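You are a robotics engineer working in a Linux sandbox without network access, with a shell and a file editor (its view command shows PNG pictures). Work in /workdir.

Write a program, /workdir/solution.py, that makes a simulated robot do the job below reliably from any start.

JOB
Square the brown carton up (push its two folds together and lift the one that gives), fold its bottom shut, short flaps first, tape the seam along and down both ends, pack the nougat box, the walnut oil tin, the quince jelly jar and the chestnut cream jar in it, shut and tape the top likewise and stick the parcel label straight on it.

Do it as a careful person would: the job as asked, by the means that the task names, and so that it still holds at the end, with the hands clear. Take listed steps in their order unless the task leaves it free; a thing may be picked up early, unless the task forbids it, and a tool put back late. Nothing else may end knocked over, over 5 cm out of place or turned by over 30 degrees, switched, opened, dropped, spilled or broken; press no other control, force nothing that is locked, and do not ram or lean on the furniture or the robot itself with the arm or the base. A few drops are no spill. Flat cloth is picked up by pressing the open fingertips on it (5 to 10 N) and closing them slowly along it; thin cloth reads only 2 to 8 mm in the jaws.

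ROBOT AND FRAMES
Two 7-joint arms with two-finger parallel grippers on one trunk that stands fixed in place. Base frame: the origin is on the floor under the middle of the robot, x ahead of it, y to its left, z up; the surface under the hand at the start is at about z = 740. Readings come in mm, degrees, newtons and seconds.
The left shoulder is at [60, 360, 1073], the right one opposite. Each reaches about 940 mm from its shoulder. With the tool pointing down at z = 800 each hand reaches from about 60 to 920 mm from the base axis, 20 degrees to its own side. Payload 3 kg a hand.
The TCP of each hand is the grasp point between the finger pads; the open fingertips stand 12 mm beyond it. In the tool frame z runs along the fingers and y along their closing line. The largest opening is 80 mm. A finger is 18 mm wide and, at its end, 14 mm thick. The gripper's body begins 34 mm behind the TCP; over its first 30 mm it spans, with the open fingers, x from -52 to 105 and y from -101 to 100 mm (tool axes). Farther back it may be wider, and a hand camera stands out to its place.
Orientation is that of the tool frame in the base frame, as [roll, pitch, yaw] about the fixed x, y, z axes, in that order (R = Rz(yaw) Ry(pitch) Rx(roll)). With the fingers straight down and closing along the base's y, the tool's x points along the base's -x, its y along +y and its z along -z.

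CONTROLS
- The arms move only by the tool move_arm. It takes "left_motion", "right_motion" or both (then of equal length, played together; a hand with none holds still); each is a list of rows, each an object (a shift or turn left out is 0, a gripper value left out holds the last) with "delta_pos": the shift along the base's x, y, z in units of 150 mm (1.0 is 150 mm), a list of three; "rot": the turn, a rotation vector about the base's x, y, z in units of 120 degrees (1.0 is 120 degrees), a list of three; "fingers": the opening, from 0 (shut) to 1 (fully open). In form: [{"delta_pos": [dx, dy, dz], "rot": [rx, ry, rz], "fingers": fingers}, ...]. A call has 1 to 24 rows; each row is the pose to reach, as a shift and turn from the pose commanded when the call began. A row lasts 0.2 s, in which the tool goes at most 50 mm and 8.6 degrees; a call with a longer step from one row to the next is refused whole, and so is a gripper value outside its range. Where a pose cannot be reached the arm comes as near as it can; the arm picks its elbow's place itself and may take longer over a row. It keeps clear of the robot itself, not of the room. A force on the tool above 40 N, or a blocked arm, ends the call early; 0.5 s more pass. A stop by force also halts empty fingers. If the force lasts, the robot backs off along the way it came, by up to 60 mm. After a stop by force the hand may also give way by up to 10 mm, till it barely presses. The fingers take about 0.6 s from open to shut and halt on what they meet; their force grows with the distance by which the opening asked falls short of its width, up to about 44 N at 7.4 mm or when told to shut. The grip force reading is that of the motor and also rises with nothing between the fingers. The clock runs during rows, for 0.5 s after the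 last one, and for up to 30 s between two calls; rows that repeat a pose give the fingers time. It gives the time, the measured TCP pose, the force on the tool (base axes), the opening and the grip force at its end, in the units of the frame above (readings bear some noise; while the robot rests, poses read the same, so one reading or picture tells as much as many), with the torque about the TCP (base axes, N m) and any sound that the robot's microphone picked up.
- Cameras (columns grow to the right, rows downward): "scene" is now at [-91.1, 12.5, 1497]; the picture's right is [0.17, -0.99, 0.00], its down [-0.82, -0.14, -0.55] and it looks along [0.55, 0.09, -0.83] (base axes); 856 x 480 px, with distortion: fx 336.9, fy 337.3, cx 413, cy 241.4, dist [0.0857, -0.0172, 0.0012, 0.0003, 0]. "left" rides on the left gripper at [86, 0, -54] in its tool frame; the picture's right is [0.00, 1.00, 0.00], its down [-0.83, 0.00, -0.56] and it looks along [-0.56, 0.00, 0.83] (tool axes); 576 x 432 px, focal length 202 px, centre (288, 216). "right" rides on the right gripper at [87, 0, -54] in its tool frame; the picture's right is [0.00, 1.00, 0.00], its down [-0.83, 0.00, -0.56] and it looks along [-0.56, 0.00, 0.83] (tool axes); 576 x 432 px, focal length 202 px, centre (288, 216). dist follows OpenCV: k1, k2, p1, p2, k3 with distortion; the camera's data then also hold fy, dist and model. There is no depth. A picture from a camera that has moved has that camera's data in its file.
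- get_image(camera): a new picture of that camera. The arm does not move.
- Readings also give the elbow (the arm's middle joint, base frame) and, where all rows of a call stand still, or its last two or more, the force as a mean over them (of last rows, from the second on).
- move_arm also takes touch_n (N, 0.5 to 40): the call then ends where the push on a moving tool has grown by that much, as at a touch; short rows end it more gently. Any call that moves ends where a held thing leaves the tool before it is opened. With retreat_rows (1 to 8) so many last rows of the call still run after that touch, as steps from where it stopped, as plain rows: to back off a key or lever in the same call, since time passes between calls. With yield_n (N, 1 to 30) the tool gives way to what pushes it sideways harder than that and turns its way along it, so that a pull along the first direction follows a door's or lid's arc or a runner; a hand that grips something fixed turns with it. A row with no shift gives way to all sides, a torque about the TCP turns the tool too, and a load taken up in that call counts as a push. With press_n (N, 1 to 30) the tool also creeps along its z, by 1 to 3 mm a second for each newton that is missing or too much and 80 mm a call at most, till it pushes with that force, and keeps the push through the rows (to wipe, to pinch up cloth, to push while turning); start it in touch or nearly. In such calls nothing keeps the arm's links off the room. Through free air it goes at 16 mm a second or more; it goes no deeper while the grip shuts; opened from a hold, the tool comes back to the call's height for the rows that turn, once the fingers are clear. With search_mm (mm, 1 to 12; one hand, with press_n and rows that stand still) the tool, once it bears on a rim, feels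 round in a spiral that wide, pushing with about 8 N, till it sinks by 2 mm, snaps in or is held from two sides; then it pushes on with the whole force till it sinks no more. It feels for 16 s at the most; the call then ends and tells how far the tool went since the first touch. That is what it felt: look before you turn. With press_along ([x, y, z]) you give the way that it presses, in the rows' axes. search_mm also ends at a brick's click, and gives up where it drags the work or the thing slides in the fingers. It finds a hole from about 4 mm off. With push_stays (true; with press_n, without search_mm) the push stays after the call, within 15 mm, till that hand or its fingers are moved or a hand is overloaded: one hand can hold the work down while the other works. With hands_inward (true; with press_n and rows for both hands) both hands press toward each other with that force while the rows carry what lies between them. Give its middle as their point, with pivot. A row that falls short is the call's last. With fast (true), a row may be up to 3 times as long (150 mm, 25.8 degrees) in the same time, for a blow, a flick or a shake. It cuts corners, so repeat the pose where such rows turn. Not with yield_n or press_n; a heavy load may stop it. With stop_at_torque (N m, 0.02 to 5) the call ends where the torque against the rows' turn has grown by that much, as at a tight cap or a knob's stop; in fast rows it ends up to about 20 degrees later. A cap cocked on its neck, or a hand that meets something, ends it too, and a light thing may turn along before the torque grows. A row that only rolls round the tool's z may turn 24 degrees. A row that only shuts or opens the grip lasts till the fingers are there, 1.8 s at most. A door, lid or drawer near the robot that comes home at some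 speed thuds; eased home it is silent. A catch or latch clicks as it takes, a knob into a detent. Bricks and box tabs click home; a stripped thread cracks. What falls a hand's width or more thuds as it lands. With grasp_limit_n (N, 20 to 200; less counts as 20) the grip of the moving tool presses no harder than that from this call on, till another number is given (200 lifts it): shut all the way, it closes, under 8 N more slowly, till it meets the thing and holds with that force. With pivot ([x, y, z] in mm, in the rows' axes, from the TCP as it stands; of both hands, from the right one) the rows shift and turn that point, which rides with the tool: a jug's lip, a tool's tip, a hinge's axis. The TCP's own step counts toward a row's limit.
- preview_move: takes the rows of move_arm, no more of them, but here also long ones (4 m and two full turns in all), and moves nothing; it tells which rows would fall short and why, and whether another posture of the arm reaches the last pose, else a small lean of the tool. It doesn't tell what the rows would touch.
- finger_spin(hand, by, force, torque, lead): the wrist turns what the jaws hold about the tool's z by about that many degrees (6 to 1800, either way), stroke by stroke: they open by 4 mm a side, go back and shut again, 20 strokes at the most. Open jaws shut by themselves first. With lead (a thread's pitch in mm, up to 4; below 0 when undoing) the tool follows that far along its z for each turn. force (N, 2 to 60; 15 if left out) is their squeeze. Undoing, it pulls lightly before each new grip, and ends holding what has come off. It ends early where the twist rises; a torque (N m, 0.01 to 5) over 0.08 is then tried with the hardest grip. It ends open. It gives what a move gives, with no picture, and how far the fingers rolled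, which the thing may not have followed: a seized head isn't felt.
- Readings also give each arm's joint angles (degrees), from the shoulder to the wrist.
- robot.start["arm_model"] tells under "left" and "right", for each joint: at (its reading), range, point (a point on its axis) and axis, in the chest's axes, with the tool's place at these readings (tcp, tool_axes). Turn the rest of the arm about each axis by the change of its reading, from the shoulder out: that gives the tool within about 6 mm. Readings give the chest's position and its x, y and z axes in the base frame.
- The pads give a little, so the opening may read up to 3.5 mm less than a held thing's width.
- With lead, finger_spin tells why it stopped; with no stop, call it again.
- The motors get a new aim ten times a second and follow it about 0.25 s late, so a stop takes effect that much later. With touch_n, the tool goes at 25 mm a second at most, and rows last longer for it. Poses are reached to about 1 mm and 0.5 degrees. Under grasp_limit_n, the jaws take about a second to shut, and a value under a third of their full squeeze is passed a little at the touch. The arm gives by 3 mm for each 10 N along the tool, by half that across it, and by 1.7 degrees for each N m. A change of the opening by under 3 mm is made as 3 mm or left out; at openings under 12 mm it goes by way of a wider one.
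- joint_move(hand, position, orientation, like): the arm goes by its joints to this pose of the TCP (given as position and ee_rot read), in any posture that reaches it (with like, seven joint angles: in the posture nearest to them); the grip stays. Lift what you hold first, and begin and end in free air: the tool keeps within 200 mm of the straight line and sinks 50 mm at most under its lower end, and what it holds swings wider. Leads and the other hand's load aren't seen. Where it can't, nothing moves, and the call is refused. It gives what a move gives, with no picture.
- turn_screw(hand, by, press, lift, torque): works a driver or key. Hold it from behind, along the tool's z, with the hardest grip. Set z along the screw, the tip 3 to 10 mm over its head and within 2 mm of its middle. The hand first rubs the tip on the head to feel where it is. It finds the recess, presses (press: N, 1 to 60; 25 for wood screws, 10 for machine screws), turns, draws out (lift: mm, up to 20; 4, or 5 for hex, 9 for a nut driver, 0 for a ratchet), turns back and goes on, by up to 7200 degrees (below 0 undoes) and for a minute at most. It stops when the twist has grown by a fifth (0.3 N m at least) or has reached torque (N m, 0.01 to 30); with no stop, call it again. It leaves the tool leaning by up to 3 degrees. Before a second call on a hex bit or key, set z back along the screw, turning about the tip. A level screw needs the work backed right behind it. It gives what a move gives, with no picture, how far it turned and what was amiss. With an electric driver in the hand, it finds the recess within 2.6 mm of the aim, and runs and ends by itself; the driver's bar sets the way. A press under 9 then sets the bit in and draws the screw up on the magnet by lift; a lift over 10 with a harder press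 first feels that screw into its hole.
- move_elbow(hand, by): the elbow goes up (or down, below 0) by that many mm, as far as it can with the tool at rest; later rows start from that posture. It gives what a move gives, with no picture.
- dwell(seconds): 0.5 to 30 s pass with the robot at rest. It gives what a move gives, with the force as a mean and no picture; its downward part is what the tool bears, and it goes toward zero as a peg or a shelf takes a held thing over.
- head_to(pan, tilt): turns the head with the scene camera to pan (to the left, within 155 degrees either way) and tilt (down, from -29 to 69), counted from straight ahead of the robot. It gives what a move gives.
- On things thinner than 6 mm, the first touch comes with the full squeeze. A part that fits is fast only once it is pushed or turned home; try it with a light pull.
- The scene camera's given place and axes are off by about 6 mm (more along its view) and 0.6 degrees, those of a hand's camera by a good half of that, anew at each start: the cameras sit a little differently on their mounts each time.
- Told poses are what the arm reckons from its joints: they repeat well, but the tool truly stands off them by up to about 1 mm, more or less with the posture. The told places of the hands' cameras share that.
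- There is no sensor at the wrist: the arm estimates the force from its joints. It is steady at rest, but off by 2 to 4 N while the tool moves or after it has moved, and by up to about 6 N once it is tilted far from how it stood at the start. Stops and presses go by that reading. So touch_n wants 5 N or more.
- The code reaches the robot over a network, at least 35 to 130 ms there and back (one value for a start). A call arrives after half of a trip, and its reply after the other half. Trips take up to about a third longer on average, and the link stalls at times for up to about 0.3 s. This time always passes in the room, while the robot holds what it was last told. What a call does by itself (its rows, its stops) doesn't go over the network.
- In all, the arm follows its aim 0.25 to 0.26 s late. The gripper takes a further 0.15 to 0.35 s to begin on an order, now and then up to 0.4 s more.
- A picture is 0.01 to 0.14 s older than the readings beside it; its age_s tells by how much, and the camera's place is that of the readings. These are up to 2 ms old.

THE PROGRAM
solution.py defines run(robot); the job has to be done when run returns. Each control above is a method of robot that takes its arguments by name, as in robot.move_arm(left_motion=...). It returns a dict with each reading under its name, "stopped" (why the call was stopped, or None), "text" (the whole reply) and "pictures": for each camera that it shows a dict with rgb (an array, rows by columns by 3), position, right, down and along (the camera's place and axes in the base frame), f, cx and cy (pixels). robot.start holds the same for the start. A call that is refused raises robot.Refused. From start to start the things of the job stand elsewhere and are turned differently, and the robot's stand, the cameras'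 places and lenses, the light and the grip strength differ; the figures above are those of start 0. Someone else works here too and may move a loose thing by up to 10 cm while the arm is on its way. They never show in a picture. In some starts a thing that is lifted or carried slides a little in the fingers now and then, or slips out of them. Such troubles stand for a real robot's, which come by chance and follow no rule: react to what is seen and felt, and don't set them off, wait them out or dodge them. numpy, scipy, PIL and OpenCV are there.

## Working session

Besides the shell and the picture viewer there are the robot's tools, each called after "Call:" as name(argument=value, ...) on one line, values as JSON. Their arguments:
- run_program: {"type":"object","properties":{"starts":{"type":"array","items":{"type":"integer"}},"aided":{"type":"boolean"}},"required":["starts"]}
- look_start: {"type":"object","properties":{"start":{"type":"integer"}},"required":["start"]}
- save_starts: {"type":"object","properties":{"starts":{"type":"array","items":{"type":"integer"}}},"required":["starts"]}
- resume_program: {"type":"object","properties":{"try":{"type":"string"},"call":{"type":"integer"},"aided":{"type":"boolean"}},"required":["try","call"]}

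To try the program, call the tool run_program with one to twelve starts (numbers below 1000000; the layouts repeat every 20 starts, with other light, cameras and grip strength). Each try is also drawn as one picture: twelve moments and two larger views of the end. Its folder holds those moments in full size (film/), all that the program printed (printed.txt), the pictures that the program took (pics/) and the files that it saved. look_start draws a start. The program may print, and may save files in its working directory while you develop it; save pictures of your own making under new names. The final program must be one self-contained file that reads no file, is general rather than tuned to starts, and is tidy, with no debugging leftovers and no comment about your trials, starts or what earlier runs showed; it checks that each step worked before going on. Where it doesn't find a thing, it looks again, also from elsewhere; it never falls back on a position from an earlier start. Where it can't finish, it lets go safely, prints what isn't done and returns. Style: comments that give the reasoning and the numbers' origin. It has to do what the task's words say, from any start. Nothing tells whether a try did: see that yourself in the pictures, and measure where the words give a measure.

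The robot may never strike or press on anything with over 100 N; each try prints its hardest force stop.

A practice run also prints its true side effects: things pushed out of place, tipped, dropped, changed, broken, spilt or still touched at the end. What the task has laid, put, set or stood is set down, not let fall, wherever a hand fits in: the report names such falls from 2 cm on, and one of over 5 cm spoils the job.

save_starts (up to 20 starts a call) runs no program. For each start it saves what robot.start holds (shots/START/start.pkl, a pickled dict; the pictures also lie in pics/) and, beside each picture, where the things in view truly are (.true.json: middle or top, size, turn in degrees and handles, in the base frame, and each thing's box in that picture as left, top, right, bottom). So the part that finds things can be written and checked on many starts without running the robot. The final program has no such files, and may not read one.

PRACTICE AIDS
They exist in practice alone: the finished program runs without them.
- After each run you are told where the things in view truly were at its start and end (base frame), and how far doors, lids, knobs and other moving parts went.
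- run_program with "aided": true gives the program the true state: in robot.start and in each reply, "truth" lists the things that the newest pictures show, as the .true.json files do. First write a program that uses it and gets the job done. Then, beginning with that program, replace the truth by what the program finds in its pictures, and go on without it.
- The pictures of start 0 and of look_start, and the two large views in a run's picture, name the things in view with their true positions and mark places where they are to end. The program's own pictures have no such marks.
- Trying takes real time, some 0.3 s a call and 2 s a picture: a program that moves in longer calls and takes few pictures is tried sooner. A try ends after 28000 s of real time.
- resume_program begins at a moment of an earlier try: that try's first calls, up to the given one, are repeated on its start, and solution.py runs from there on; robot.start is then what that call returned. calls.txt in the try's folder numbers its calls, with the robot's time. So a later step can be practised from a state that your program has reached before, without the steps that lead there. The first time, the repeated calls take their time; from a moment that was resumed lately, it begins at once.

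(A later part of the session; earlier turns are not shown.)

Call:
run_program(starts=[1,2,3,6,8,10,12,16,17,19], aided=true)

```text
start 1: the program ran to its end; ended at 515 s after 258 calls; force stops 0; side effects: walnut oil tin was let fall 4 cm into its place; picture: runs/119_start1/film.png
truly, at the start (base frame, mm): brown carton middle [409.0, -202.0, 742.0], turned -98.0 degrees; nougat box middle [369.0, 122.0, 757.0], turned 90.0 degrees; brown carton inside top [365.0, -196.0, 818.0], turned -98.0 degrees; walnut oil tin middle [412.0, -15.0, 773.0], turned 83.0 degrees; quince jelly jar middle [268.0, 227.0, 771.0], turned 79.0 degrees; chestnut cream jar middle [279.0, 25.0, 771.0], turned -78.0 degrees; parcel label middle [446.0, 129.0, 815.0], turned -78.0 degrees; leaflet middle [663.0, -262.0, 873.0], turned -104.0 degrees; label feeder middle [484.0, 137.0, 777.0], turned -78.0 degrees; brown carton back top flap middle [477.0, -363.0, 751.0], turned to 0.0 degrees (shut 90.0, open 0.0); brown carton front top flap middle [497.0, -215.0, 742.0], turned to 0.0 degrees (shut 90.0, open 0.0); brown carton back wall middle [389.0, -351.0, 751.0], turned to 178.0 degrees (shut 90.0, open 0.0); brown carton left top flap middle [498.0, -179.0, 748.0], turned to 0.0 degrees (shut 90.0, open 0.0); brown carton left wall middle [414.0, -168.0, 748.0], turned to 2.0 degrees (shut 90.0, open 0.0); red tape gun middle [401.0, -617.0, 769.0], turned 13.0 degrees; brown carton back bottom flap middle [301.0, -338.0, 751.0], turned to 0.0 degrees (shut 90.0, open 0.0)
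truly, at the end (base frame, mm): nougat box middle [270.0, 343.0, 757.0], turned 90.0 degrees; brown carton inside top [365.0, -196.0, 818.0], turned -98.0 degrees; walnut oil tin middle [442.0, 288.0, 758.0], turned 110.0 degrees; quince jelly jar middle [268.0, 227.0, 771.0], turned 79.0 degrees; chestnut cream jar middle [280.0, 65.0, 771.0], turned -78.0 degrees; parcel label middle [446.0, 129.0, 815.0], turned -78.0 degrees; red tape gun middle [350.0, -762.0, 769.0], turned -165.0 degrees
truly, parts that move: brown carton back top flap turns from 90 (shut) to 0 (open) degrees: 0 at the start, 0 to 0 on the way, 0 at the end; brown carton front top flap turns from 90 (shut) to 0 (open) degrees: 0 at the start, 0 to 0 on the way, 0 at the end; brown carton back wall turns from 90 (shut) to 0 (open) degrees: 178 at the start, 178 to 178 on the way, 178 at the end; brown carton left top flap turns from 90 (shut) to 0 (open) degrees: 0 at the start, 0 to 0 on the way, 0 at the end; brown carton left wall turns from 90 (shut) to 0 (open) degrees: 2 at the start, 2 to 2 on the way, 2 at the end; brown carton back bottom flap turns from 90 (shut) to 0 (open) degrees: 0 at the start, 0 to 0 on the way, 0 at the end; brown carton right wall turns from 90 (shut) to 0 (open) degrees: 2 at the start, 2 to 2 on the way, 2 at the end; brown carton front bottom flap turns from 90 (shut) to 0 (open) degrees: 0 at the start, 0 to 0 on the way, 0 at the end

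start 2: the program ran to its end; ended at 326 s after 144 calls; force stops 0; side effects: walnut oil tin was let fall 3 cm into its place; picture: runs/119_start2/film.png
truly, at the start (base frame, mm): nougat box middle [454.0, 354.0, 757.0], turned 41.0 degrees; brown carton inside top [341.0, -136.0, 818.0], turned -69.0 degrees; walnut oil tin middle [437.0, 119.0, 773.0], turned 15.0 degrees; quince jelly jar middle [351.0, 124.0, 771.0], turned 138.0 degrees; chestnut cream jar middle [348.0, 247.0, 771.0], turned -177.0 degrees; parcel label middle [564.0, 139.0, 815.0], turned -75.0 degrees; leaflet middle [814.0, -179.0, 873.0], turned -87.0 degrees; label feeder middle [601.0, 149.0, 777.0], turned -75.0 degrees; brown carton back top flap middle [519.0, -228.0, 751.0], turned to 0.0 degrees (shut 90.0, open 0.0); brown carton front top flap middle [465.0, -88.0, 742.0], turned to 0.0 degrees (shut 90.0, open 0.0); brown carton back wall middle [436.0, -260.0, 751.0], turned to 178.0 degrees (shut 90.0, open 0.0); brown carton left top flap middle [449.0, -57.0, 748.0], turned to 0.0 degrees (shut 90.0, open 0.0); red tape gun middle [475.0, -437.0, 769.0], turned 16.0 degrees; brown carton left wall middle [370.0, -87.0, 748.0], turned to 2.0 degrees (shut 90.0, open 0.0); brown carton back bottom flap middle [353.0, -292.0, 751.0], turned to 0.0 degrees (shut 90.0, open 0.0); brown carton front bottom flap middle [300.0, -152.0, 742.0], turned to 0.0 degrees (shut 90.0, open 0.0)
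truly, at the end (base frame, mm): brown carton middle [383.0, -120.0, 742.0], turned -69.0 degrees; nougat box middle [454.0, 354.0, 757.0], turned 41.0 degrees; brown carton inside top [341.0, -136.0, 818.0], turned -69.0 degrees; walnut oil tin middle [597.0, -11.0, 766.0], turned -150.0 degrees; quince jelly jar middle [351.0, 124.0, 771.0], turned 138.0 degrees; chestnut cream jar middle [348.0, 247.0, 771.0], turned -177.0 degrees; parcel label middle [564.0, 139.0, 815.0], turned -75.0 degrees; red tape gun middle [458.0, -740.0, 769.0], turned 170.0 degrees
truly, parts that move: brown carton back top flap turns from 90 (shut) to 0 (open) degrees: 0 at the start, 0 to 0 on the way, 0 at the end; brown carton front top flap turns from 90 (shut) to 0 (open) degrees: 0 at the start, 0 to 0 on the way, 0 at the end; brown carton back wall turns from 90 (shut) to 0 (open) degrees: 178 at the start, 178 to 178 on the way, 178 at the end; brown carton left top flap turns from 90 (shut) to 0 (open) degrees: 0 at the start, 0 to 0 on the way, 0 at the end; brown carton left wall turns from 90 (shut) to 0 (open) degrees: 2 at the start, 2 to 2 on the way, 2 at the end; brown carton back bottom flap turns from 90 (shut) to 0 (open) degrees: 0 at the start, 0 to 0 on the way, 0 at the end; brown carton front bottom flap turns from 90 (shut) to 0 (open) degrees: 0 at the start, 0 to 0 on the way, 0 at the end; brown carton left bottom flap turns from 90 (shut) to 0 (open) degrees: 0 at the start, 0 to 0 on the way, 0 at the end

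start 3: the program ran to its end; ended at 313 s after 147 calls; force stops 0; side effects: none; picture: runs/119_start3/film.png
truly, at the start (base frame, mm): brown carton middle [559.0, -110.0, 742.0], turned -111.0 degrees; nougat box middle [510.0, 194.0, 757.0], turned 128.0 degrees; brown carton inside top [518.0, -94.0, 818.0], turned -111.0 degrees; walnut oil tin middle [547.0, 72.0, 773.0], turned -87.0 degrees; quince jelly jar middle [422.0, 58.0, 771.0], turned -117.0 degrees; chestnut cream jar middle [396.0, 141.0, 771.0], turned -4.0 degrees; parcel label middle [637.0, 147.0, 815.0], turned -115.0 degrees; label feeder middle [672.0, 131.0, 777.0], turned -115.0 degrees; brown carton back wall middle [504.0, -250.0, 751.0], turned to 178.0 degrees (shut 90.0, open 0.0); brown carton back top flap middle [587.0, -282.0, 751.0], turned to 0.0 degrees (shut 90.0, open 0.0); brown carton back bottom flap middle [422.0, -217.0, 751.0], turned to 0.0 degrees (shut 90.0, open 0.0); brown carton front top flap middle [642.0, -143.0, 742.0], turned to 0.0 degrees (shut 90.0, open 0.0); brown carton left wall middle [572.0, -77.0, 748.0], turned to 2.0 degrees (shut 90.0, open 0.0); brown carton left top flap middle [651.0, -108.0, 748.0], turned to 0.0 degrees (shut 90.0, open 0.0); brown carton front bottom flap middle [477.0, -78.0, 742.0], turned to 0.0 degrees (shut 90.0, open 0.0); brown carton left bottom flap middle [493.0, -46.0, 748.0], turned to 0.0 degrees (shut 90.0, open 0.0)
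truly, at the end (base frame, mm): brown carton middle [559.0, -110.0, 742.0], turned -111.0 degrees; nougat box middle [510.0, 194.0, 757.0], turned 127.0 degrees; brown carton inside top [518.0, -94.0, 818.0], turned -111.0 degrees; walnut oil tin middle [502.0, 208.0, 792.0], turned -108.0 degrees; quince jelly jar middle [422.0, 58.0, 771.0], turned -117.0 degrees; chestnut cream jar middle [396.0, 141.0, 771.0], turned -4.0 degrees; parcel label middle [637.0, 147.0, 815.0], turned -115.0 degrees; red tape gun middle [508.0, -781.0, 769.0], turned -165.0 degrees
truly, parts that move: brown carton back wall turns from 90 (shut) to 0 (open) degrees: 178 at the start, 178 to 178 on the way, 178 at the end; brown carton back top flap turns from 90 (shut) to 0 (open) degrees: 0 at the start, 0 to 0 on the way, 0 at the end; brown carton back bottom flap turns from 90 (shut) to 0 (open) degrees: 0 at the start, 0 to 0 on the way, 0 at the end; brown carton front top flap turns from 90 (shut) to 0 (open) degrees: 0 at the start, 0 to 0 on the way, 0 at the end; brown carton left wall turns from 90 (shut) to 0 (open) degrees: 2 at the start, 2 to 2 on the way, 2 at the end; brown carton left top flap turns from 90 (shut) to 0 (open) degrees: 0 at the start, 0 to 0 on the way, 0 at the end; brown carton front bottom flap turns from 90 (shut) to 0 (open) degrees: 0 at the start, 0 to 0 on the way, 0 at the end; brown carton left bottom flap turns from 90 (shut) to 0 (open) degrees: 0 at the start, 0 to 0 on the way, 0 at the end

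start 6: the program ran to its end; ended at 447 s after 212 calls; force stops 0; side effects: none; picture: runs/119_start6/film.png
truly, at the start (base frame, mm): brown carton middle [485.0, -125.0, 742.0], turned -90.0 degrees; nougat box middle [549.0, 222.0, 757.0], turned -14.0 degrees; brown carton inside top [440.0, -125.0, 818.0], turned -90.0 degrees; walnut oil tin middle [487.0, 105.0, 773.0], turned -118.0 degrees; quince jelly jar middle [373.0, 29.0, 771.0], turned -16.0 degrees; chestnut cream jar middle [436.0, 193.0, 771.0], turned 61.0 degrees; parcel label middle [593.0, 110.0, 815.0], turned -90.0 degrees; brown carton back top flap middle [574.0, -275.0, 751.0], turned to 0.0 degrees (shut 90.0, open 0.0); brown carton back wall middle [485.0, -275.0, 751.0], turned to 178.0 degrees (shut 90.0, open 0.0); label feeder middle [631.0, 110.0, 777.0], turned -90.0 degrees; leaflet middle [834.0, -200.0, 873.0], turned -90.0 degrees; brown carton front top flap middle [574.0, -125.0, 742.0], turned to 0.0 degrees (shut 90.0, open 0.0); brown carton left top flap middle [570.0, -90.0, 748.0], turned to 0.0 degrees (shut 90.0, open 0.0); brown carton back bottom flap middle [396.0, -275.0, 751.0], turned to 0.0 degrees (shut 90.0, open 0.0); brown carton left wall middle [485.0, -90.0, 748.0], turned to 2.0 degrees (shut 90.0, open 0.0); red tape gun middle [514.0, -526.0, 769.0], turned 10.0 degrees
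truly, at the end (base frame, mm): brown carton middle [485.0, -125.0, 742.0], turned -90.0 degrees; nougat box middle [550.0, 260.0, 757.0], turned -14.0 degrees; brown carton inside top [440.0, -125.0, 818.0], turned -90.0 degrees; walnut oil tin middle [438.0, 139.0, 766.0], turned 13.0 degrees; quince jelly jar middle [675.0, -11.0, 771.0], turned -16.0 degrees; chestnut cream jar middle [417.0, 293.0, 771.0], turned 61.0 degrees; parcel label middle [593.0, 110.0, 815.0], turned -90.0 degrees; red tape gun middle [459.0, -771.0, 769.0], turned -165.0 degrees
truly, parts that move: brown carton back top flap turns from 90 (shut) to 0 (open) degrees: 0 at the start, 0 to 0 on the way, 0 at the end; brown carton back wall turns from 90 (shut) to 0 (open) degrees: 178 at the start, 178 to 178 on the way, 178 at the end; brown carton front top flap turns from 90 (shut) to 0 (open) degrees: 0 at the start, 0 to 0 on the way, 0 at the end; brown carton left top flap turns from 90 (shut) to 0 (open) degrees: 0 at the start, 0 to 0 on the way, 0 at the end; brown carton back bottom flap turns from 90 (shut) to 0 (open) degrees: 0 at the start, 0 to 0 on the way, 0 at the end; brown carton left wall turns from 90 (shut) to 0 (open) degrees: 2 at the start, 2 to 2 on the way, 2 at the end; brown carton front bottom flap turns from 90 (shut) to 0 (open) degrees: 0 at the start, 0 to 0 on the way, 0 at the end; brown carton right wall turns from 90 (shut) to 0 (open) degrees: 2 at the start, 2 to 2 on the way, 2 at the end

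start 8: the program ran to its end; ended at 400 s after 192 calls; force stops 0; side effects: none; picture: runs/119_start8/film.png
truly, at the start (base frame, mm): brown carton middle [558.0, -106.0, 742.0], turned -74.0 degrees; nougat box middle [417.0, 208.0, 757.0], turned -9.0 degrees; brown carton inside top [515.0, -118.0, 818.0], turned -74.0 degrees; walnut oil tin middle [427.0, 12.0, 773.0], turned -22.0 degrees; quince jelly jar middle [473.0, 93.0, 771.0], turned 105.0 degrees; chestnut cream jar middle [363.0, 110.0, 771.0], turned 141.0 degrees; parcel label middle [587.0, 123.0, 815.0], turned -93.0 degrees; brown carton back top flap middle [684.0, -226.0, 751.0], turned to 0.0 degrees (shut 90.0, open 0.0); leaflet middle [867.0, -241.0, 873.0], turned -81.0 degrees; brown carton back wall middle [598.0, -250.0, 751.0], turned to 178.0 degrees (shut 90.0, open 0.0); label feeder middle [625.0, 121.0, 777.0], turned -93.0 degrees; brown carton back bottom flap middle [513.0, -274.0, 751.0], turned to 0.0 degrees (shut 90.0, open 0.0); brown carton front top flap middle [643.0, -82.0, 742.0], turned to 0.0 degrees (shut 90.0, open 0.0); brown carton left top flap middle [630.0, -49.0, 748.0], turned to 0.0 degrees (shut 90.0, open 0.0); brown carton left wall middle [548.0, -72.0, 748.0], turned to 2.0 degrees (shut 90.0, open 0.0); brown carton front bottom flap middle [472.0, -130.0, 742.0], turned to 0.0 degrees (shut 90.0, open 0.0)
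truly, at the end (base frame, mm): nougat box middle [417.0, 208.0, 757.0], turned -9.0 degrees; brown carton inside top [515.0, -118.0, 818.0], turned -74.0 degrees; walnut oil tin middle [451.0, 298.0, 820.0], turned -20.0 degrees; quince jelly jar middle [434.0, 290.0, 771.0], turned 105.0 degrees; chestnut cream jar middle [363.0, 110.0, 771.0], turned 141.0 degrees; parcel label middle [587.0, 123.0, 815.0], turned -93.0 degrees; red tape gun middle [460.0, -761.0, 769.0], turned -165.0 degrees
truly, parts that move: brown carton back top flap turns from 90 (shut) to 0 (open) degrees: 0 at the start, 0 to 0 on the way, 0 at the end; brown carton back wall turns from 90 (shut) to 0 (open) degrees: 178 at the start, 178 to 178 on the way, 178 at the end; brown carton back bottom flap turns from 90 (shut) to 0 (open) degrees: 0 at the start, 0 to 0 on the way, 0 at the end; brown carton front top flap turns from 90 (shut) to 0 (open) degrees: 0 at the start, 0 to 0 on the way, 0 at the end; brown carton left top flap turns from 90 (shut) to 0 (open) degrees: 0 at the start, 0 to 0 on the way, 0 at the end; brown carton left wall turns from 90 (shut) to 0 (open) degrees: 2 at the start, 2 to 2 on the way, 2 at the end; brown carton front bottom flap turns from 90 (shut) to 0 (open) degrees: 0 at the start, 0 to 0 on the way, 0 at the end; brown carton left bottom flap turns from 90 (shut) to 0 (open) degrees: 0 at the start, 0 to 0 on the way, 0 at the end

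start 10: the program ran to its end; ended at 646 s after 320 calls; force stops 0; side effects: walnut oil tin was let fall 4 cm into its place; picture: runs/119_start10/film.png
truly, at the start (base frame, mm): nougat box middle [280.0, 222.0, 757.0], turned -166.0 degrees; brown carton inside top [396.0, -181.0, 818.0], turned -81.0 degrees; walnut oil tin middle [450.0, -11.0, 773.0], turned -171.0 degrees; quince jelly jar middle [378.0, 68.0, 771.0], turned 121.0 degrees; chestnut cream jar middle [289.0, 86.0, 771.0], turned 14.0 degrees; parcel label middle [536.0, 139.0, 815.0], turned -101.0 degrees; brown carton back wall middle [464.0, -322.0, 751.0], turned to 178.0 degrees (shut 90.0, open 0.0); brown carton back top flap middle [551.0, -308.0, 751.0], turned to 0.0 degrees (shut 90.0, open 0.0); brown carton back bottom flap middle [376.0, -336.0, 751.0], turned to 0.0 degrees (shut 90.0, open 0.0); brown carton left wall middle [435.0, -139.0, 748.0], turned to 2.0 degrees (shut 90.0, open 0.0); brown carton front top flap middle [528.0, -160.0, 742.0], turned to 0.0 degrees (shut 90.0, open 0.0); brown carton front bottom flap middle [353.0, -188.0, 742.0], turned to 0.0 degrees (shut 90.0, open 0.0); brown carton left top flap middle [519.0, -126.0, 748.0], turned to 0.0 degrees (shut 90.0, open 0.0); brown carton left bottom flap middle [351.0, -153.0, 748.0], turned to 0.0 degrees (shut 90.0, open 0.0); label feeder middle [573.0, 132.0, 777.0], turned -101.0 degrees; red tape gun middle [411.0, -544.0, 769.0], turned 11.0 degrees
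truly, at the end (base frame, mm): brown carton middle [440.0, -174.0, 742.0], turned -81.0 degrees; nougat box middle [280.0, 222.0, 757.0], turned -166.0 degrees; brown carton inside top [396.0, -181.0, 818.0], turned -81.0 degrees; walnut oil tin middle [466.0, -38.0, 770.0], turned 96.0 degrees; quince jelly jar middle [400.0, 127.0, 771.0], turned 120.0 degrees; chestnut cream jar middle [289.0, 86.0, 771.0], turned 14.0 degrees; parcel label middle [536.0, 139.0, 815.0], turned -101.0 degrees; red tape gun middle [448.0, -761.0, 769.0], turned -165.0 degrees
truly, parts that move: brown carton back wall turns from 90 (shut) to 0 (open) degrees: 178 at the start, 178 to 178 on the way, 178 at the end; brown carton back top flap turns from 90 (shut) to 0 (open) degrees: 0 at the start, 0 to 0 on the way, 0 at the end; brown carton back bottom flap turns from 90 (shut) to 0 (open) degrees: 0 at the start, 0 to 0 on the way, 0 at the end; brown carton left wall turns from 90 (shut) to 0 (open) degrees: 2 at the start, 2 to 2 on the way, 2 at the end; brown carton front top flap turns from 90 (shut) to 0 (open) degrees: 0 at the start, 0 to 0 on the way, 0 at the end; brown carton front bottom flap turns from 90 (shut) to 0 (open) degrees: 0 at the start, 0 to 0 on the way, 0 at the end; brown carton left top flap turns from 90 (shut) to 0 (open) degrees: 0 at the start, 0 to 0.1 on the way, 0.1 at the end; brown carton left bottom flap turns from 90 (shut) to 0 (open) degrees: 0 at the start, 0 to 0 on the way, -0 at the end
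While working with the tape gun: stopped in row 18 (right hand): the held thing left the tool; the commanded pose is now the measured one

start 12: the program ran to its end; ended at 446 s after 214 calls; force stops 0; side effects: walnut oil tin was let fall 4 cm into its place; picture: runs/119_start12/film.png
truly, at the start (base frame, mm): brown carton middle [356.0, -67.0, 742.0], turned -91.0 degrees; nougat box middle [301.0, 184.0, 757.0], turned 35.0 degrees; brown carton inside top [312.0, -66.0, 818.0], turned -91.0 degrees; walnut oil tin middle [491.0, 358.0, 773.0], turned 97.0 degrees; quince jelly jar middle [284.0, 272.0, 771.0], turned -173.0 degrees; chestnut cream jar middle [343.0, 407.0, 771.0], turned -53.0 degrees; parcel label middle [393.0, 175.0, 815.0], turned -95.0 degrees; brown carton left top flap middle [442.0, -33.0, 748.0], turned to 0.0 degrees (shut 90.0, open 0.0); brown carton front top flap middle [445.0, -68.0, 742.0], turned to 0.0 degrees (shut 90.0, open 0.0); label feeder middle [431.0, 171.0, 777.0], turned -95.0 degrees; leaflet middle [806.0, 18.0, 873.0], turned -94.0 degrees; brown carton left wall middle [357.0, -32.0, 748.0], turned to 2.0 degrees (shut 90.0, open 0.0); brown carton back top flap middle [444.0, -218.0, 751.0], turned to 0.0 degrees (shut 90.0, open 0.0); brown carton left bottom flap middle [272.0, -31.0, 748.0], turned to 0.0 degrees (shut 90.0, open 0.0); brown carton back wall middle [355.0, -217.0, 751.0], turned to 178.0 degrees (shut 90.0, open 0.0); brown carton front bottom flap middle [267.0, -66.0, 742.0], turned to 0.0 degrees (shut 90.0, open 0.0)
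truly, at the end (base frame, mm): brown carton middle [356.0, -67.0, 742.0], turned -91.0 degrees; nougat box middle [301.0, 184.0, 757.0], turned 35.0 degrees; brown carton inside top [312.0, -66.0, 818.0], turned -91.0 degrees; walnut oil tin middle [444.0, 330.0, 758.0], turned 31.0 degrees; quince jelly jar middle [306.0, 291.0, 771.0], turned -173.0 degrees; chestnut cream jar middle [302.0, 426.0, 771.0], turned -53.0 degrees; parcel label middle [393.0, 175.0, 815.0], turned -95.0 degrees; red tape gun middle [457.0, -699.0, 769.0], turned 170.0 degrees
truly, parts that move: brown carton left top flap turns from 90 (shut) to 0 (open) degrees: 0 at the start, 0 to 0 on the way, 0 at the end; brown carton front top flap turns from 90 (shut) to 0 (open) degrees: 0 at the start, 0 to 0 on the way, 0 at the end; brown carton left wall turns from 90 (shut) to 0 (open) degrees: 2 at the start, 2 to 2 on the way, 2 at the end; brown carton back top flap turns from 90 (shut) to 0 (open) degrees: 0 at the start, 0 to 0 on the way, 0 at the end; brown carton left bottom flap turns from 90 (shut) to 0 (open) degrees: 0 at the start, 0 to 0 on the way, 0 at the end; brown carton back wall turns from 90 (shut) to 0 (open) degrees: 178 at the start, 178 to 178 on the way, 178 at the end; brown carton front bottom flap turns from 90 (shut) to 0 (open) degrees: 0 at the start, 0 to 0 on the way, 0 at the end; brown carton back bottom flap turns from 90 (shut) to 0 (open) degrees: 0 at the start, 0 to 0 on the way, 0 at the end

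start 16: the program ran to its end; ended at 523 s after 245 calls; force stops 0; side effects: walnut oil tin was let fall 4 cm into its place; picture: runs/119_start16/film.png
truly, at the start (base frame, mm): brown carton middle [385.0, -75.0, 742.0], turned -90.0 degrees; nougat box middle [395.0, 267.0, 757.0], turned 75.0 degrees; brown carton inside top [340.0, -75.0, 818.0], turned -90.0 degrees; walnut oil tin middle [292.0, 268.0, 773.0], turned 108.0 degrees; quince jelly jar middle [290.0, 110.0, 771.0], turned -90.0 degrees; chestnut cream jar middle [390.0, 139.0, 771.0], turned 113.0 degrees; parcel label middle [493.0, 160.0, 815.0], turned -90.0 degrees; leaflet middle [734.0, -150.0, 873.0], turned -90.0 degrees; label feeder middle [531.0, 160.0, 777.0], turned -90.0 degrees; brown carton front top flap middle [474.0, -75.0, 742.0], turned to 0.0 degrees (shut 90.0, open 0.0); brown carton left top flap middle [470.0, -40.0, 748.0], turned to 0.0 degrees (shut 90.0, open 0.0); brown carton back top flap middle [474.0, -225.0, 751.0], turned to 0.0 degrees (shut 90.0, open 0.0); brown carton left wall middle [385.0, -40.0, 748.0], turned to 2.0 degrees (shut 90.0, open 0.0); brown carton back wall middle [385.0, -225.0, 751.0], turned to 178.0 degrees (shut 90.0, open 0.0)
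truly, at the end (base frame, mm): brown carton middle [385.0, -75.0, 742.0], turned -90.0 degrees; nougat box middle [354.0, 307.0, 757.0], turned 75.0 degrees; brown carton inside top [340.0, -75.0, 818.0], turned -90.0 degrees; walnut oil tin middle [527.0, 321.0, 758.0], turned 99.0 degrees; quince jelly jar middle [290.0, 110.0, 771.0], turned -90.0 degrees; chestnut cream jar middle [390.0, 139.0, 771.0], turned 113.0 degrees; parcel label middle [493.0, 160.0, 815.0], turned -90.0 degrees; red tape gun middle [440.0, -721.0, 769.0], turned -165.0 degrees
truly, parts that move: brown carton front top flap turns from 90 (shut) to 0 (open) degrees: 0 at the start, 0 to 0 on the way, 0 at the end; brown carton left top flap turns from 90 (shut) to 0 (open) degrees: 0 at the start, 0 to 0 on the way, 0 at the end; brown carton back top flap turns from 90 (shut) to 0 (open) degrees: 0 at the start, 0 to 0 on the way, 0 at the end; brown carton left wall turns from 90 (shut) to 0 (open) degrees: 2 at the start, 2 to 2 on the way, 2 at the end; brown carton back wall turns from 90 (shut) to 0 (open) degrees: 178 at the start, 178 to 178 on the way, 178 at the end; brown carton back bottom flap turns from 90 (shut) to 0 (open) degrees: 0 at the start, 0 to 0 on the way, 0 at the end; brown carton right wall turns from 90 (shut) to 0 (open) degrees: 2 at the start, 2 to 2 on the way, 2 at the end; brown carton front bottom flap turns from 90 (shut) to 0 (open) degrees: 0 at the start, 0 to 0 on the way, 0 at the end

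start 17: the program ran to its end; ended at 813 s after 329 calls; force stops 0; side effects: none; picture: runs/119_start17/film.png
truly, at the start (base frame, mm): brown carton middle [525.0, -28.0, 742.0], turned -81.0 degrees; nougat box middle [374.0, 145.0, 757.0], turned -99.0 degrees; brown carton inside top [481.0, -35.0, 818.0], turned -81.0 degrees; walnut oil tin middle [482.0, 168.0, 773.0], turned 150.0 degrees; quince jelly jar middle [427.0, 378.0, 771.0], turned -137.0 degrees; chestnut cream jar middle [539.0, 259.0, 771.0], turned 123.0 degrees; parcel label middle [653.0, 197.0, 815.0], turned -96.0 degrees; brown carton back top flap middle [637.0, -161.0, 751.0], turned to 0.0 degrees (shut 90.0, open 0.0); leaflet middle [793.0, -116.0, 873.0], turned -88.0 degrees; brown carton back wall middle [550.0, -176.0, 751.0], turned to 178.0 degrees (shut 90.0, open 0.0); brown carton back bottom flap middle [462.0, -190.0, 751.0], turned to 0.0 degrees (shut 90.0, open 0.0); brown carton front top flap middle [613.0, -13.0, 742.0], turned to 0.0 degrees (shut 90.0, open 0.0); brown carton left top flap middle [604.0, 21.0, 748.0], turned to 0.0 degrees (shut 90.0, open 0.0); brown carton left wall middle [520.0, 7.0, 748.0], turned to 2.0 degrees (shut 90.0, open 0.0); brown carton front bottom flap middle [438.0, -42.0, 742.0], turned to 0.0 degrees (shut 90.0, open 0.0); brown carton left bottom flap middle [436.0, -7.0, 748.0], turned to 0.0 degrees (shut 90.0, open 0.0)
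truly, at the end (base frame, mm): nougat box middle [374.0, 145.0, 757.0], turned -99.0 degrees; brown carton inside top [481.0, -35.0, 818.0], turned -81.0 degrees; walnut oil tin middle [527.0, 243.0, 820.0], turned 130.0 degrees; quince jelly jar middle [427.0, 378.0, 771.0], turned -137.0 degrees; chestnut cream jar middle [539.0, 259.0, 771.0], turned 123.0 degrees; parcel label middle [653.0, 197.0, 815.0], turned -96.0 degrees; red tape gun middle [459.0, -701.0, 769.0], turned 170.0 degrees
truly, parts that move: brown carton back top flap turns from 90 (shut) to 0 (open) degrees: 0 at the start, 0 to 0 on the way, 0 at the end; brown carton back wall turns from 90 (shut) to 0 (open) degrees: 178 at the start, 178 to 178 on the way, 178 at the end; brown carton back bottom flap turns from 90 (shut) to 0 (open) degrees: 0 at the start, 0 to 0 on the way, 0 at the end; brown carton front top flap turns from 90 (shut) to 0 (open) degrees: 0 at the start, 0 to 0 on the way, 0 at the end; brown carton left top flap turns from 90 (shut) to 0 (open) degrees: 0 at the start, 0 to 0 on the way, 0 at the end; brown carton left wall turns from 90 (shut) to 0 (open) degrees: 2 at the start, 2 to 2 on the way, 2 at the end; brown carton front bottom flap turns from 90 (shut) to 0 (open) degrees: 0 at the start, 0 to 0 on the way, 0 at the end; brown carton left bottom flap turns from 90 (shut) to 0 (open) degrees: 0 at the start, 0 to 0 on the way, 0 at the end

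start 19: the program ran to its end; ended at 620 s after 291 calls; force stops 0; side effects: none; picture: runs/119_start19/film.png
truly, at the start (base frame, mm): brown carton middle [682.0, -180.0, 742.0], turned -85.0 degrees; nougat box middle [628.0, 192.0, 757.0], turned -124.0 degrees; brown carton inside top [638.0, -184.0, 818.0], turned -85.0 degrees; walnut oil tin middle [710.0, -11.0, 773.0], turned 135.0 degrees; quince jelly jar middle [561.0, 6.0, 771.0], turned -175.0 degrees; chestnut cream jar middle [623.0, 78.0, 771.0], turned 85.0 degrees; parcel label middle [737.0, 149.0, 815.0], turned -97.0 degrees; brown carton front bottom flap middle [594.0, -188.0, 742.0], turned to 0.0 degrees (shut 90.0, open 0.0); brown carton left bottom flap middle [594.0, -152.0, 748.0], turned to 0.0 degrees (shut 90.0, open 0.0); brown carton back bottom flap middle [607.0, -337.0, 751.0], turned to 0.0 degrees (shut 90.0, open 0.0); label feeder middle [774.0, 144.0, 777.0], turned -97.0 degrees; brown carton left wall middle [679.0, -145.0, 748.0], turned to 2.0 degrees (shut 90.0, open 0.0); brown carton back wall middle [696.0, -329.0, 751.0], turned to 178.0 degrees (shut 90.0, open 0.0); brown carton left top flap middle [764.0, -137.0, 748.0], turned to 0.0 degrees (shut 90.0, open 0.0); brown carton front top flap middle [771.0, -172.0, 742.0], turned to 0.0 degrees (shut 90.0, open 0.0); brown carton back top flap middle [784.0, -321.0, 751.0], turned to 0.0 degrees (shut 90.0, open 0.0)
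truly, at the end (base frame, mm): brown carton middle [682.0, -180.0, 742.0], turned -85.0 degrees; nougat box middle [628.0, 192.0, 757.0], turned -124.0 degrees; brown carton inside top [638.0, -184.0, 818.0], turned -85.0 degrees; walnut oil tin middle [611.0, 70.0, 773.0], turned -172.0 degrees; quince jelly jar middle [562.0, 267.0, 771.0], turned -174.0 degrees; chestnut cream jar middle [605.0, 358.0, 771.0], turned 84.0 degrees; parcel label middle [737.0, 149.0, 815.0], turned -97.0 degrees; red tape gun middle [648.0, -731.0, 769.0], turned -165.0 degrees
truly, parts that move: brown carton front bottom flap turns from 90 (shut) to 0 (open) degrees: 0 at the start, 0 to 0 on the way, 0 at the end; brown carton left bottom flap turns from 90 (shut) to 0 (open) degrees: 0 at the start, 0 to 0 on the way, 0 at the end; brown carton back bottom flap turns from 90 (shut) to 0 (open) degrees: 0 at the start, 0 to 0 on the way, 0 at the end; brown carton left wall turns from 90 (shut) to 0 (open) degrees: 2 at the start, 2 to 2 on the way, 2 at the end; brown carton back wall turns from 90 (shut) to 0 (open) degrees: 178 at the start, 178 to 178 on the way, 178 at the end; brown carton left top flap turns from 90 (shut) to 0 (open) degrees: 0 at the start, 0 to 0 on the way, 0 at the end; brown carton front top flap turns from 90 (shut) to 0 (open) degrees: 0 at the start, 0 to 0 on the way, 0 at the end; brown carton back top flap turns from 90 (shut) to 0 (open) degrees: 0 at the start, 0 to 0 on the way, 0 at the end
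```

```bash
cd /workdir; cp dev/clean_117.py solution.py; for d in runs/119_*; do echo "== $d"; grep "FELL\|SEEN\|TROUBLE\|FAILED\|Error\|STOP" $d/log.txt | sed 's/  */ /g; s/walnut oil //; s/\.0\b//g' | cut -c1-110; done; cat /tmp/f5 /tmp/f6 | sed 's/ table;/;/g; s/  */ /g' | cut -c1-250
```

```text
== runs/119_start1
FELL 74 [442, 288, 758] 110 90 [740, 776] #158
SEEN 4 [441.5 287.4] -157 true [442, 288, 758] 110 90 #166
SEEN 4 [440.9 287.5] -159 true [442, 288, 758] 110 90 #197
SEEN 4 [441.6 287.4] -159 true [442, 288, 758] 110 90 #225
SEEN 4 [441.3 287.8] -159 true [442, 288, 758] 110 90 #253
TROUBLE right hand out of reach, approached as far as the arm can: row 2 (row 2: the arm would meet the other 
FAILED tin neither arm finds a way
FAILED tin neither arm finds a way
== runs/119_start10
 #101 STOP stopped in row 18 (right hand): the held thing left the tool; the commanded pose is now the measure
TROUBLE gun stopped in row 18 (right hand): the held thing left the tool; the commanded pose is now the measur
FELL 58 [471, 299, 766] 36 90 [740, 792] #159
SEEN 3 [471.9 300.2] 36 true [471, 299, 766] 36 90 #167
SEEN 0 [471.7 20.8] 286 true [471, 20, 773] -74 0 #194
FELL 58 [466, -38, 770] 96 97 [739, 802] #218
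SEEN 3 [466.2 -33.9] 139 true [466, -38, 770] 96 97 #226
SEEN 3 [465.8 -34.2] 140 true [466, -38, 770] 96 97 #253
 #263 STOP stopped in row 3 (left hand): the held thing left the tool; the commanded pose is now the measured 
TROUBLE the quince jelly jar has slipped from the fingers
SEEN 3 [465.7 -34.6] 140 true [466, -38, 770] 96 97 #275
SEEN 3 [465.7 -34.6] 140 true [466, -38, 770] 96 97 #302
FAILED tin neither arm finds a way
== runs/119_start12
FELL 74 [444, 330, 758] 31 90 [740, 776] #104
SEEN 2 [444.7 328.7] -59 true [444, 330, 758] 31 90 #112
TROUBLE left hand out of reach, approached as far as the arm can: row 2 (row 2: joint 4 at its end (1 is at th
SEEN 2 [445.1 328.9] -59 true [444, 330, 758] 31 90 #141
SEEN 2 [445.3 329.2] -59 true [444, 330, 758] 31 90 #168
SEEN 2 [445.1 329. ] -59 true [444, 330, 758] 31 90 #195
FAILED tin neither arm finds a way
FAILED tin neither arm finds a way
== runs/119_start16
FELL 74 [326, 302, 773] 71 0 [740, 807] #105
SEEN 0 [326.9 302.7] 71 true [326, 302, 773] 71 0 #113
FELL 74 [527, 321, 758] 99 90 [740, 776] #137
SEEN 4 [526.4 320.9] -170 true [527, 321, 758] 99 90 #145
SEEN 4 [526.5 320.6] -170 true [527, 321, 758] 99 90 #172
SEEN 4 [526.4 320.8] -170 true [527, 321, 758] 99 90 #199
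SEEN 4 [526.7 321.2] -170 true [527, 321, 758] 99 90 #226
FAILED tin neither arm finds a way
== runs/119_start17
FAILED tin something is in the way of the left hand
FELL 74 [527, 243, 820] 130 90 [802, 838] #143
SEEN 4 [527.4 539.8] -89 true [527, 243, 820] 130 90 #176
TROUBLE the tin is not where it seemed to be
SEEN 4 [528.7 539.8] -90 true [527, 243, 820] 130 90 #222
TROUBLE the tin is not where it seemed to be
SEEN 4 [525.3 552. ] 98 true [527, 243, 820] 130 90 #268
TROUBLE the tin is not where it seemed to be
SEEN 4 [526.3 550.8] 97 true [527, 243, 820] 130 90 #315
TROUBLE the tin is not where it seemed to be
FAILED tin neither arm finds a way
== runs/119_start19
FELL 74 [621, 16, 758] 115 90 [740, 776] #194
SEEN 4 [620. 15.3] -155 true [621, 16, 758] 115 90 #203
SEEN 0 [610.5 50.8] 335 true [610, 50, 773] -25 0 #230
FELL 74 [609, 27, 758] -32 90 [740, 776] #254
SEEN 2 [608.8 27.5] -122 true [609, 27, 758] -32 90 #262
SEEN 0 [611.3 70.8] 191 true [611, 70, 773] -172 0 #289
FAILED tin something is in the way of the left hand
== runs/119_start2
FELL 58 [597, -11, 766] -150 90 [740, 792] #104
SEEN 1 [597.7 -10.4] 30 true [597, -11, 766] -150 90 #112
TROUBLE the tin is hemmed in
SEEN 1 [598.2 -10. ] 30 true [597, -11, 766] -150 90 #122
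TROUBLE the tin is hemmed in
SEEN 1 [597.8 -10.4] 30 true [597, -11, 766] -150 90 #132
TROUBLE the tin is hemmed in
SEEN 1 [597.7 -10.4] 30 true [597, -11, 766] -150 90 #142
TROUBLE the tin is hemmed in
FAILED tin neither arm finds a way
FAILED tin neither arm finds a way
== runs/119_start3
FELL 74 [502, 208, 792] -108 90 [774, 810] #104
FAILED tin the walnut oil tin is nowhere to be seen
FAILED tin neither arm finds a way
FAILED tin neither arm finds a way
== runs/119_start6
FELL 58 [438, 139, 766] 13 90 [740, 792] #105
SEEN 3 [440. 139.8] 9 true [438, 139, 766] 13 90 #114
SEEN 3 [440.3 139.3] 10 true [438, 139, 766] 13 90 #141
SEEN 3 [440.4 139.4] 10 true [438, 139, 766] 13 90 #167
SEEN 3 [440.4 139.4] 10 true [438, 139, 766] 13 90 #193
FAILED tin neither arm finds a way
FAILED tin neither arm finds a way
== runs/119_start8
FAILED tin something is in the way of the left hand
FELL 74 [451, 298, 820] -20 90 [802, 838] #158
FAILED tin the walnut oil tin is nowhere to be seen
FAILED tin neither arm finds a way
ok s5 L1 (428s) moved ches: station [ 370. -270.]; aside walnut oil tin; aside chestnut cream jar; shift:best2=4; stow:best0=0; aside nougat box; move_good:best0=0; slide [ -4. -142.] {'slide_away/noug': -7}
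ok s5 L1 (712s) moved ches: station [ 370. -270.]; aside walnut oil tin; aside chestnut cream jar; shift:best2=4; stow:best0=0; aside nougat box; move_good:best0=0; slide [ -4. -142.] {'slide_away/noug': -7}
ok s11 L1 (196s) moved tape: station [ 390. -310.]; aside walnut oil tin; aside chestnut cream jar; stow:best0=0; aside nougat box; move_good:best0=0; slide [ 6. -157.] {'slide_away/labe': -2, 'slide_away/noug': -7}
ok s12 L1 (151s) moved noug: station [ 390. -310.]; aside walnut oil tin; stow:best0=0; aside nougat box; move_good:best0=0; slide [ 54. -206.]; bend:best4=4 {'slide_away/noug': -7, 'slide_away/labe': -1, 'set_gun_down/tape': -3}
```

```bash
cd /workdir; ls; ls dev; wc -l src/*.py solution.py; cmp solution.py dev/clean_117.py && echo same
```

```text
__pycache__
dev
pics
runs
shots
solution.py
src
start0
v
V.py
aid.py
arm.py
bench_spot.py
check.py
clean_110.py
clean_112.py
clean_116.py
clean_117.py
dd
drops.py
dry.py
dry125.py
dry_label.py
drybeside.py
dryfuzz.py
drygun.py
dryjar.py
dryroll.py
dryshift.py
e1.py
e10.py
e10b.py
e11.py
e12.py
e13.py
e14.py
e15.py
e16.py
e17.py
e18.py
e1b.py
e2.py
e3.py
e4.py
e5.py
e6.py
e7.py
e8.py
e9.py
ed.py
f1.py
f2.py
f3.py
f4.py
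f5.py
f6.py
f7.py
f8.py
filt.py
final
fitself.py
flapcorpus.pkl
flapcorpus.py
flaps.py
flaptest.py
flaptest2.py
flaptest3.py
g0.py
geo.py
guncorpus.pkl
guncorpus.py
gunlog.py
guntest.py
h1.py
h2.py
h3.py
h4.py
h5.py
h6.py
h7.py
h8.py
hubcorpus.pkl
hubcorpus.py
hubsee.py
hubtest.py
inside.pkl
inside.py
inside2.py
inside3.py
inside4.py
inside5.py
inside6.py
inside7.py
k1.py
k2.py
kin.py
lay.py
layouts.pkl
lean.py
lg
lg2
lib0.py
look109.py
lostcorpus.pkl
lostcorpus.py
losttest.py
m.py
meet.py
mk
mklay.py
mont.py
off.py
old_motion.py
old_stand_up.py
p1.py
p2.py
p3.py
p4.py
p5.py
p6.py
p7.py
p8.py
plot.py
q1.py
q2.py
rs
s1.py
show
src_110
src_112
src_114
src_116
src_117
src_1440
sv.py
t_edge.py
t_fall.py
t_flip.py
t_grip.py
t_gundrop.py
t_jar.py
t_meet.py
t_mishap.py
t_pack.py
t_pack2.py
t_tape.py
t_tin.py
tapes.py
tin125.py
tin172.py
tin172b.py
tin172c.py
vt.py
zoom.py
   480 src/a_motion.py
   236 src/b_sight.py
   385 src/c_things.py
  1202 src/d_job.py
    13 src/e_run.py
  2243 solution.py
  4559 total
same
```

```bash
cd /workdir; grep -n "def \|^class " src/d_job.py; cat dev/dryshift.py; cat dev/t_tin.py
```

```text
30:def swings(a, b):
36:def on_gun(stand, grip):
41:def roll_of(gun):
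46:def taping_place(foot):
51:def load_points(block, grip, opening=30):
56:class Job:
57:    def __init__(self, robot):
67:    def achieve(self, what, done, action, tries=3):
90:    def back_off(self):
102:    def best(self, options, enough=10, least=0):
116:    def free_place(self, wish, cloud, footing, but=(), also=()):
129:    def take(self, name, choose):
133:        def seen_from(hand, pose):
160:    def look_again(self, name, hand, pose):
168:    def grips(self, name, thing, packing, camera=-X):
185:    def carry(self, name, choose):
191:        def check_hold():
219:    def survey(self):
226:    def choose_station(self):
244:    def make_room(self, cloud):
254:    def set_aside(self, name, wish, keep_free):
264:    def move_good(self, name, wish, keep_free):
270:        def moves(thing):
282:        def lifts(thing):
309:    def slide_away(self, name, top, moves, newtons):
315:        def room(by):
318:        def options():
337:    def gun_stands(self):
348:    def gun_at(self, stand, slack):
352:    def move_gun(self, stands):
382:    def gun_mishaps(self):
399:    def room_at_gun(self, way, opening=60):
404:    def carry_gun(self, stands):
408:        def options(gun, lift):
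415:        def lowest(gun):
425:    def set_gun_down(self, pose):
434:    def turn_gun_over(self, stands):
441:        def arc(stand, side, camera):                       # the fingers are 291 mm from the roller's front
445:        def places():
453:        def options(gun):
470:    def topple_gun(self):
478:        def options():
507:    def drag_gun(self, stands):
511:        def merit(by):
521:    def drag(self, carton):
540:    def square_up(self):
542:        def go_on(carton):
557:    def left_stop(carton, angle, push):
564:    def prise(self, carton):
570:        def poses(angles, push=None):
591:    def crank(self, carton):
597:        def notch(a, gap=None):
633:    def fold(self):
635:        def long_ones_in(c):
642:    def fold_short(self, carton):
662:    def fold_long(self, carton):
669:        def on_left_flap(angle):
673:        def sweep(side, end, aside):
707:    def shift(self, carton, foot, yaw):
725:        def stroke(start, camera):
726:            def at(share, gap, moved):
743:    def roller_at(carton, grip, out, up, tilt=35):
748:    def taping_ways(self, carton, stand):
759:    def tape(self):
776:        def go_on(carton):
797:    def hold_shut(self, carton):
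811:    def lay_strip(self, carton):
819:        def look():
826:        def at(*spot):
859:    def turn_over(self):
860:        def go_on(carton):
870:    def rolling_way(carton, after, hand, ahead):
884:        def at(angle, squeeze, lift):
893:    def roll(self, carton):
908:    def way_to_flap(self, carton, side, lean):
915:    def ways_to_flap(self, carton, side):
920:    def take_flap(self, hand, way):
928:    def holding(self, hand, way):
938:    def pull(self, carton, farthest, but=None):
943:        def options():
959:    def raise_short_flaps(self):
961:        def bend(carton):
973:    def set_long_flaps(self, low, high, outward):
975:        def wrong(carton):
978:        def plan(carton, sides, hand, lean):
997:        def bend(carton):
1019:    def pack(self):
1020:        def off(carton):
1034:    def stowing_ways(self, name, thing):
1057:    def packed(self, carton, name):
1072:    def stow(self, carton, name):
1092:    def label(self):
1095:        def labelled(carton):
1103:        def go_on(carton):
1128:    def dabbing(carton, point):
1132:    def labelling_ways(self, carton, feeder, pinches):
1137:        def holding(point, forward, slope):
1154:    def draw_label(self, way):
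1163:    def lay_label(self, carton, middle, ways):
1167:        def dab(along):
1188:    def tidy_up(self):
1198:    def steps(self):
import os
exec(open('/workdir/dev/dry.py').read().split('for n in map(int')[0].replace('/workdir/solution.py','/tmp/devsol.py'))
S.update(L=LAY[1],tape={1:0,-1:0},label=0,drawn=0,things={}); d=Dry(161)
r=Counted(d); r.first=d.start; job=Job(r); S['job']=job; job.carton=job.eyes.survey(); rig=job.rig
print=lambda *a:(sys.stdout.write(' '.join(map(str,a))+'\n'),sys.stdout.flush())
job.things[TIN]=KINDS[TIN].body.put(vec(485,-30),87); job.things[CHESTNUT]=KINDS[CHESTNUT].body.put(vec(260,63),0); job.things[GUN]=KINDS[GUN].body.put(vec(380,-650),190)
rig.park(*HANDS)
print('foot',job.free_place(vec(380,-100), CIRCLE, FOOTING * 0.9))
def best(options,*a,**k):
    for ways, in options:
        rows=rig.rows_for(ways); C=rig.choices(rows)
        print('  room',round(rig.room(ways['right'],hand_points(80))),round(rig.room(ways['left'],hand_points(80))),{h:round(p[0][0]) if p else 0 for h,p in C.items()},'alone',[round(rig.ease(**{h:ways[h]})) for h in HANDS])
        for h,p in C.items():
            if not p or p[0][0]<3: print('    ',h,why(rig,h,rows[h],rig.arms['right'].obstacle(C['right'][0][2]) if h=='left' and len(C)>1 else rig.standing_by(h,len(rows[h]))))
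    raise Cramped('')
job.best=best
for foot in [(360,-140),(350,-140),(360,-150),(370,-140)]:
    c=Carton(vec(359,-139),-50,lying=False,shut_above=True); print(foot)
    with suppress(Cramped): job.shift(c,vec(*foot,740),-230)

def topple(job,name,rng):
    rig=job.rig; edge=rng.random()<.65
    def ch(thing):
        def opts():
            for hand in HANDS:
                for o,g in sorted(job.grips(name,thing,PACKING[name]._replace(lean=0,depth=23))[:8],key=lambda x:rng.random()+2*((x[0]>60)!=edge)):
                    spot=job.free_place(vec(rng.uniform(400,560),rng.uniform(-100,350)),drum(0,0,85,[10]),drum(0,0,120,[0]),but=[name],also=[job.carton.block()])
                    if spot is None: continue
                    R=turn(Z,rng.uniform(-40,40))@turn(g[1][:,1],rng.choice([-55,55]))@g[1]
                    yield hand,o,[g,shifted(g,Z*100),(level(spot,900),R),(level(spot,815),R)]
        return job.best(opts())
    rig.park(*HANDS); hand,o,way=job.take(name,ch)
    rig.move(step=25,**{hand:way[1:]}); rig.grip(hand,80); rig.call('dwell',seconds=2); job.back_off()
    job.things[name]=KINDS[name].body.put(way[-1][0],0); job.eyes.lost.add(name)
    job.eyes.overview(way[-1][0],200); g=KNOWN[name]
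    note('FELL',o,g['centre'],g['yaw'],g['tilt'],g['foot_top_z'],'#%d'%rig.robot.n)
def run(robot):
    job,_=boot(robot); job.survey(); job.eyes.screen=job.carton.block().points(50); name=TIN
    rng=np.random.default_rng(int(abs(job.carton.foot[0]*100)))
    for _ in range(3):
        try:
            topple(job,name,rng)
            for k in range(4):
                t=job.eyes.find(name,job.eyes.overview(job.things[name].foot,250)); g=KNOWN[name]
                note('SEEN',t.stance,t.foot[:2],round(t.yaw),'true',g['centre'],g['yaw'],g['tilt'],'#%d'%job.rig.robot.n)
                if not t.stance: break
                try: job.set_aside(name,vec(job.station[0],job.station[1]+280,740),job.carton.block().points(25))
                except Trouble as e: note('TROUBLE',e)
                job.back_off()
        except Trouble as e: note('FAILED',name,e); job.back_off()
        except Exception: note(traceback.format_exc()[-500:])
```

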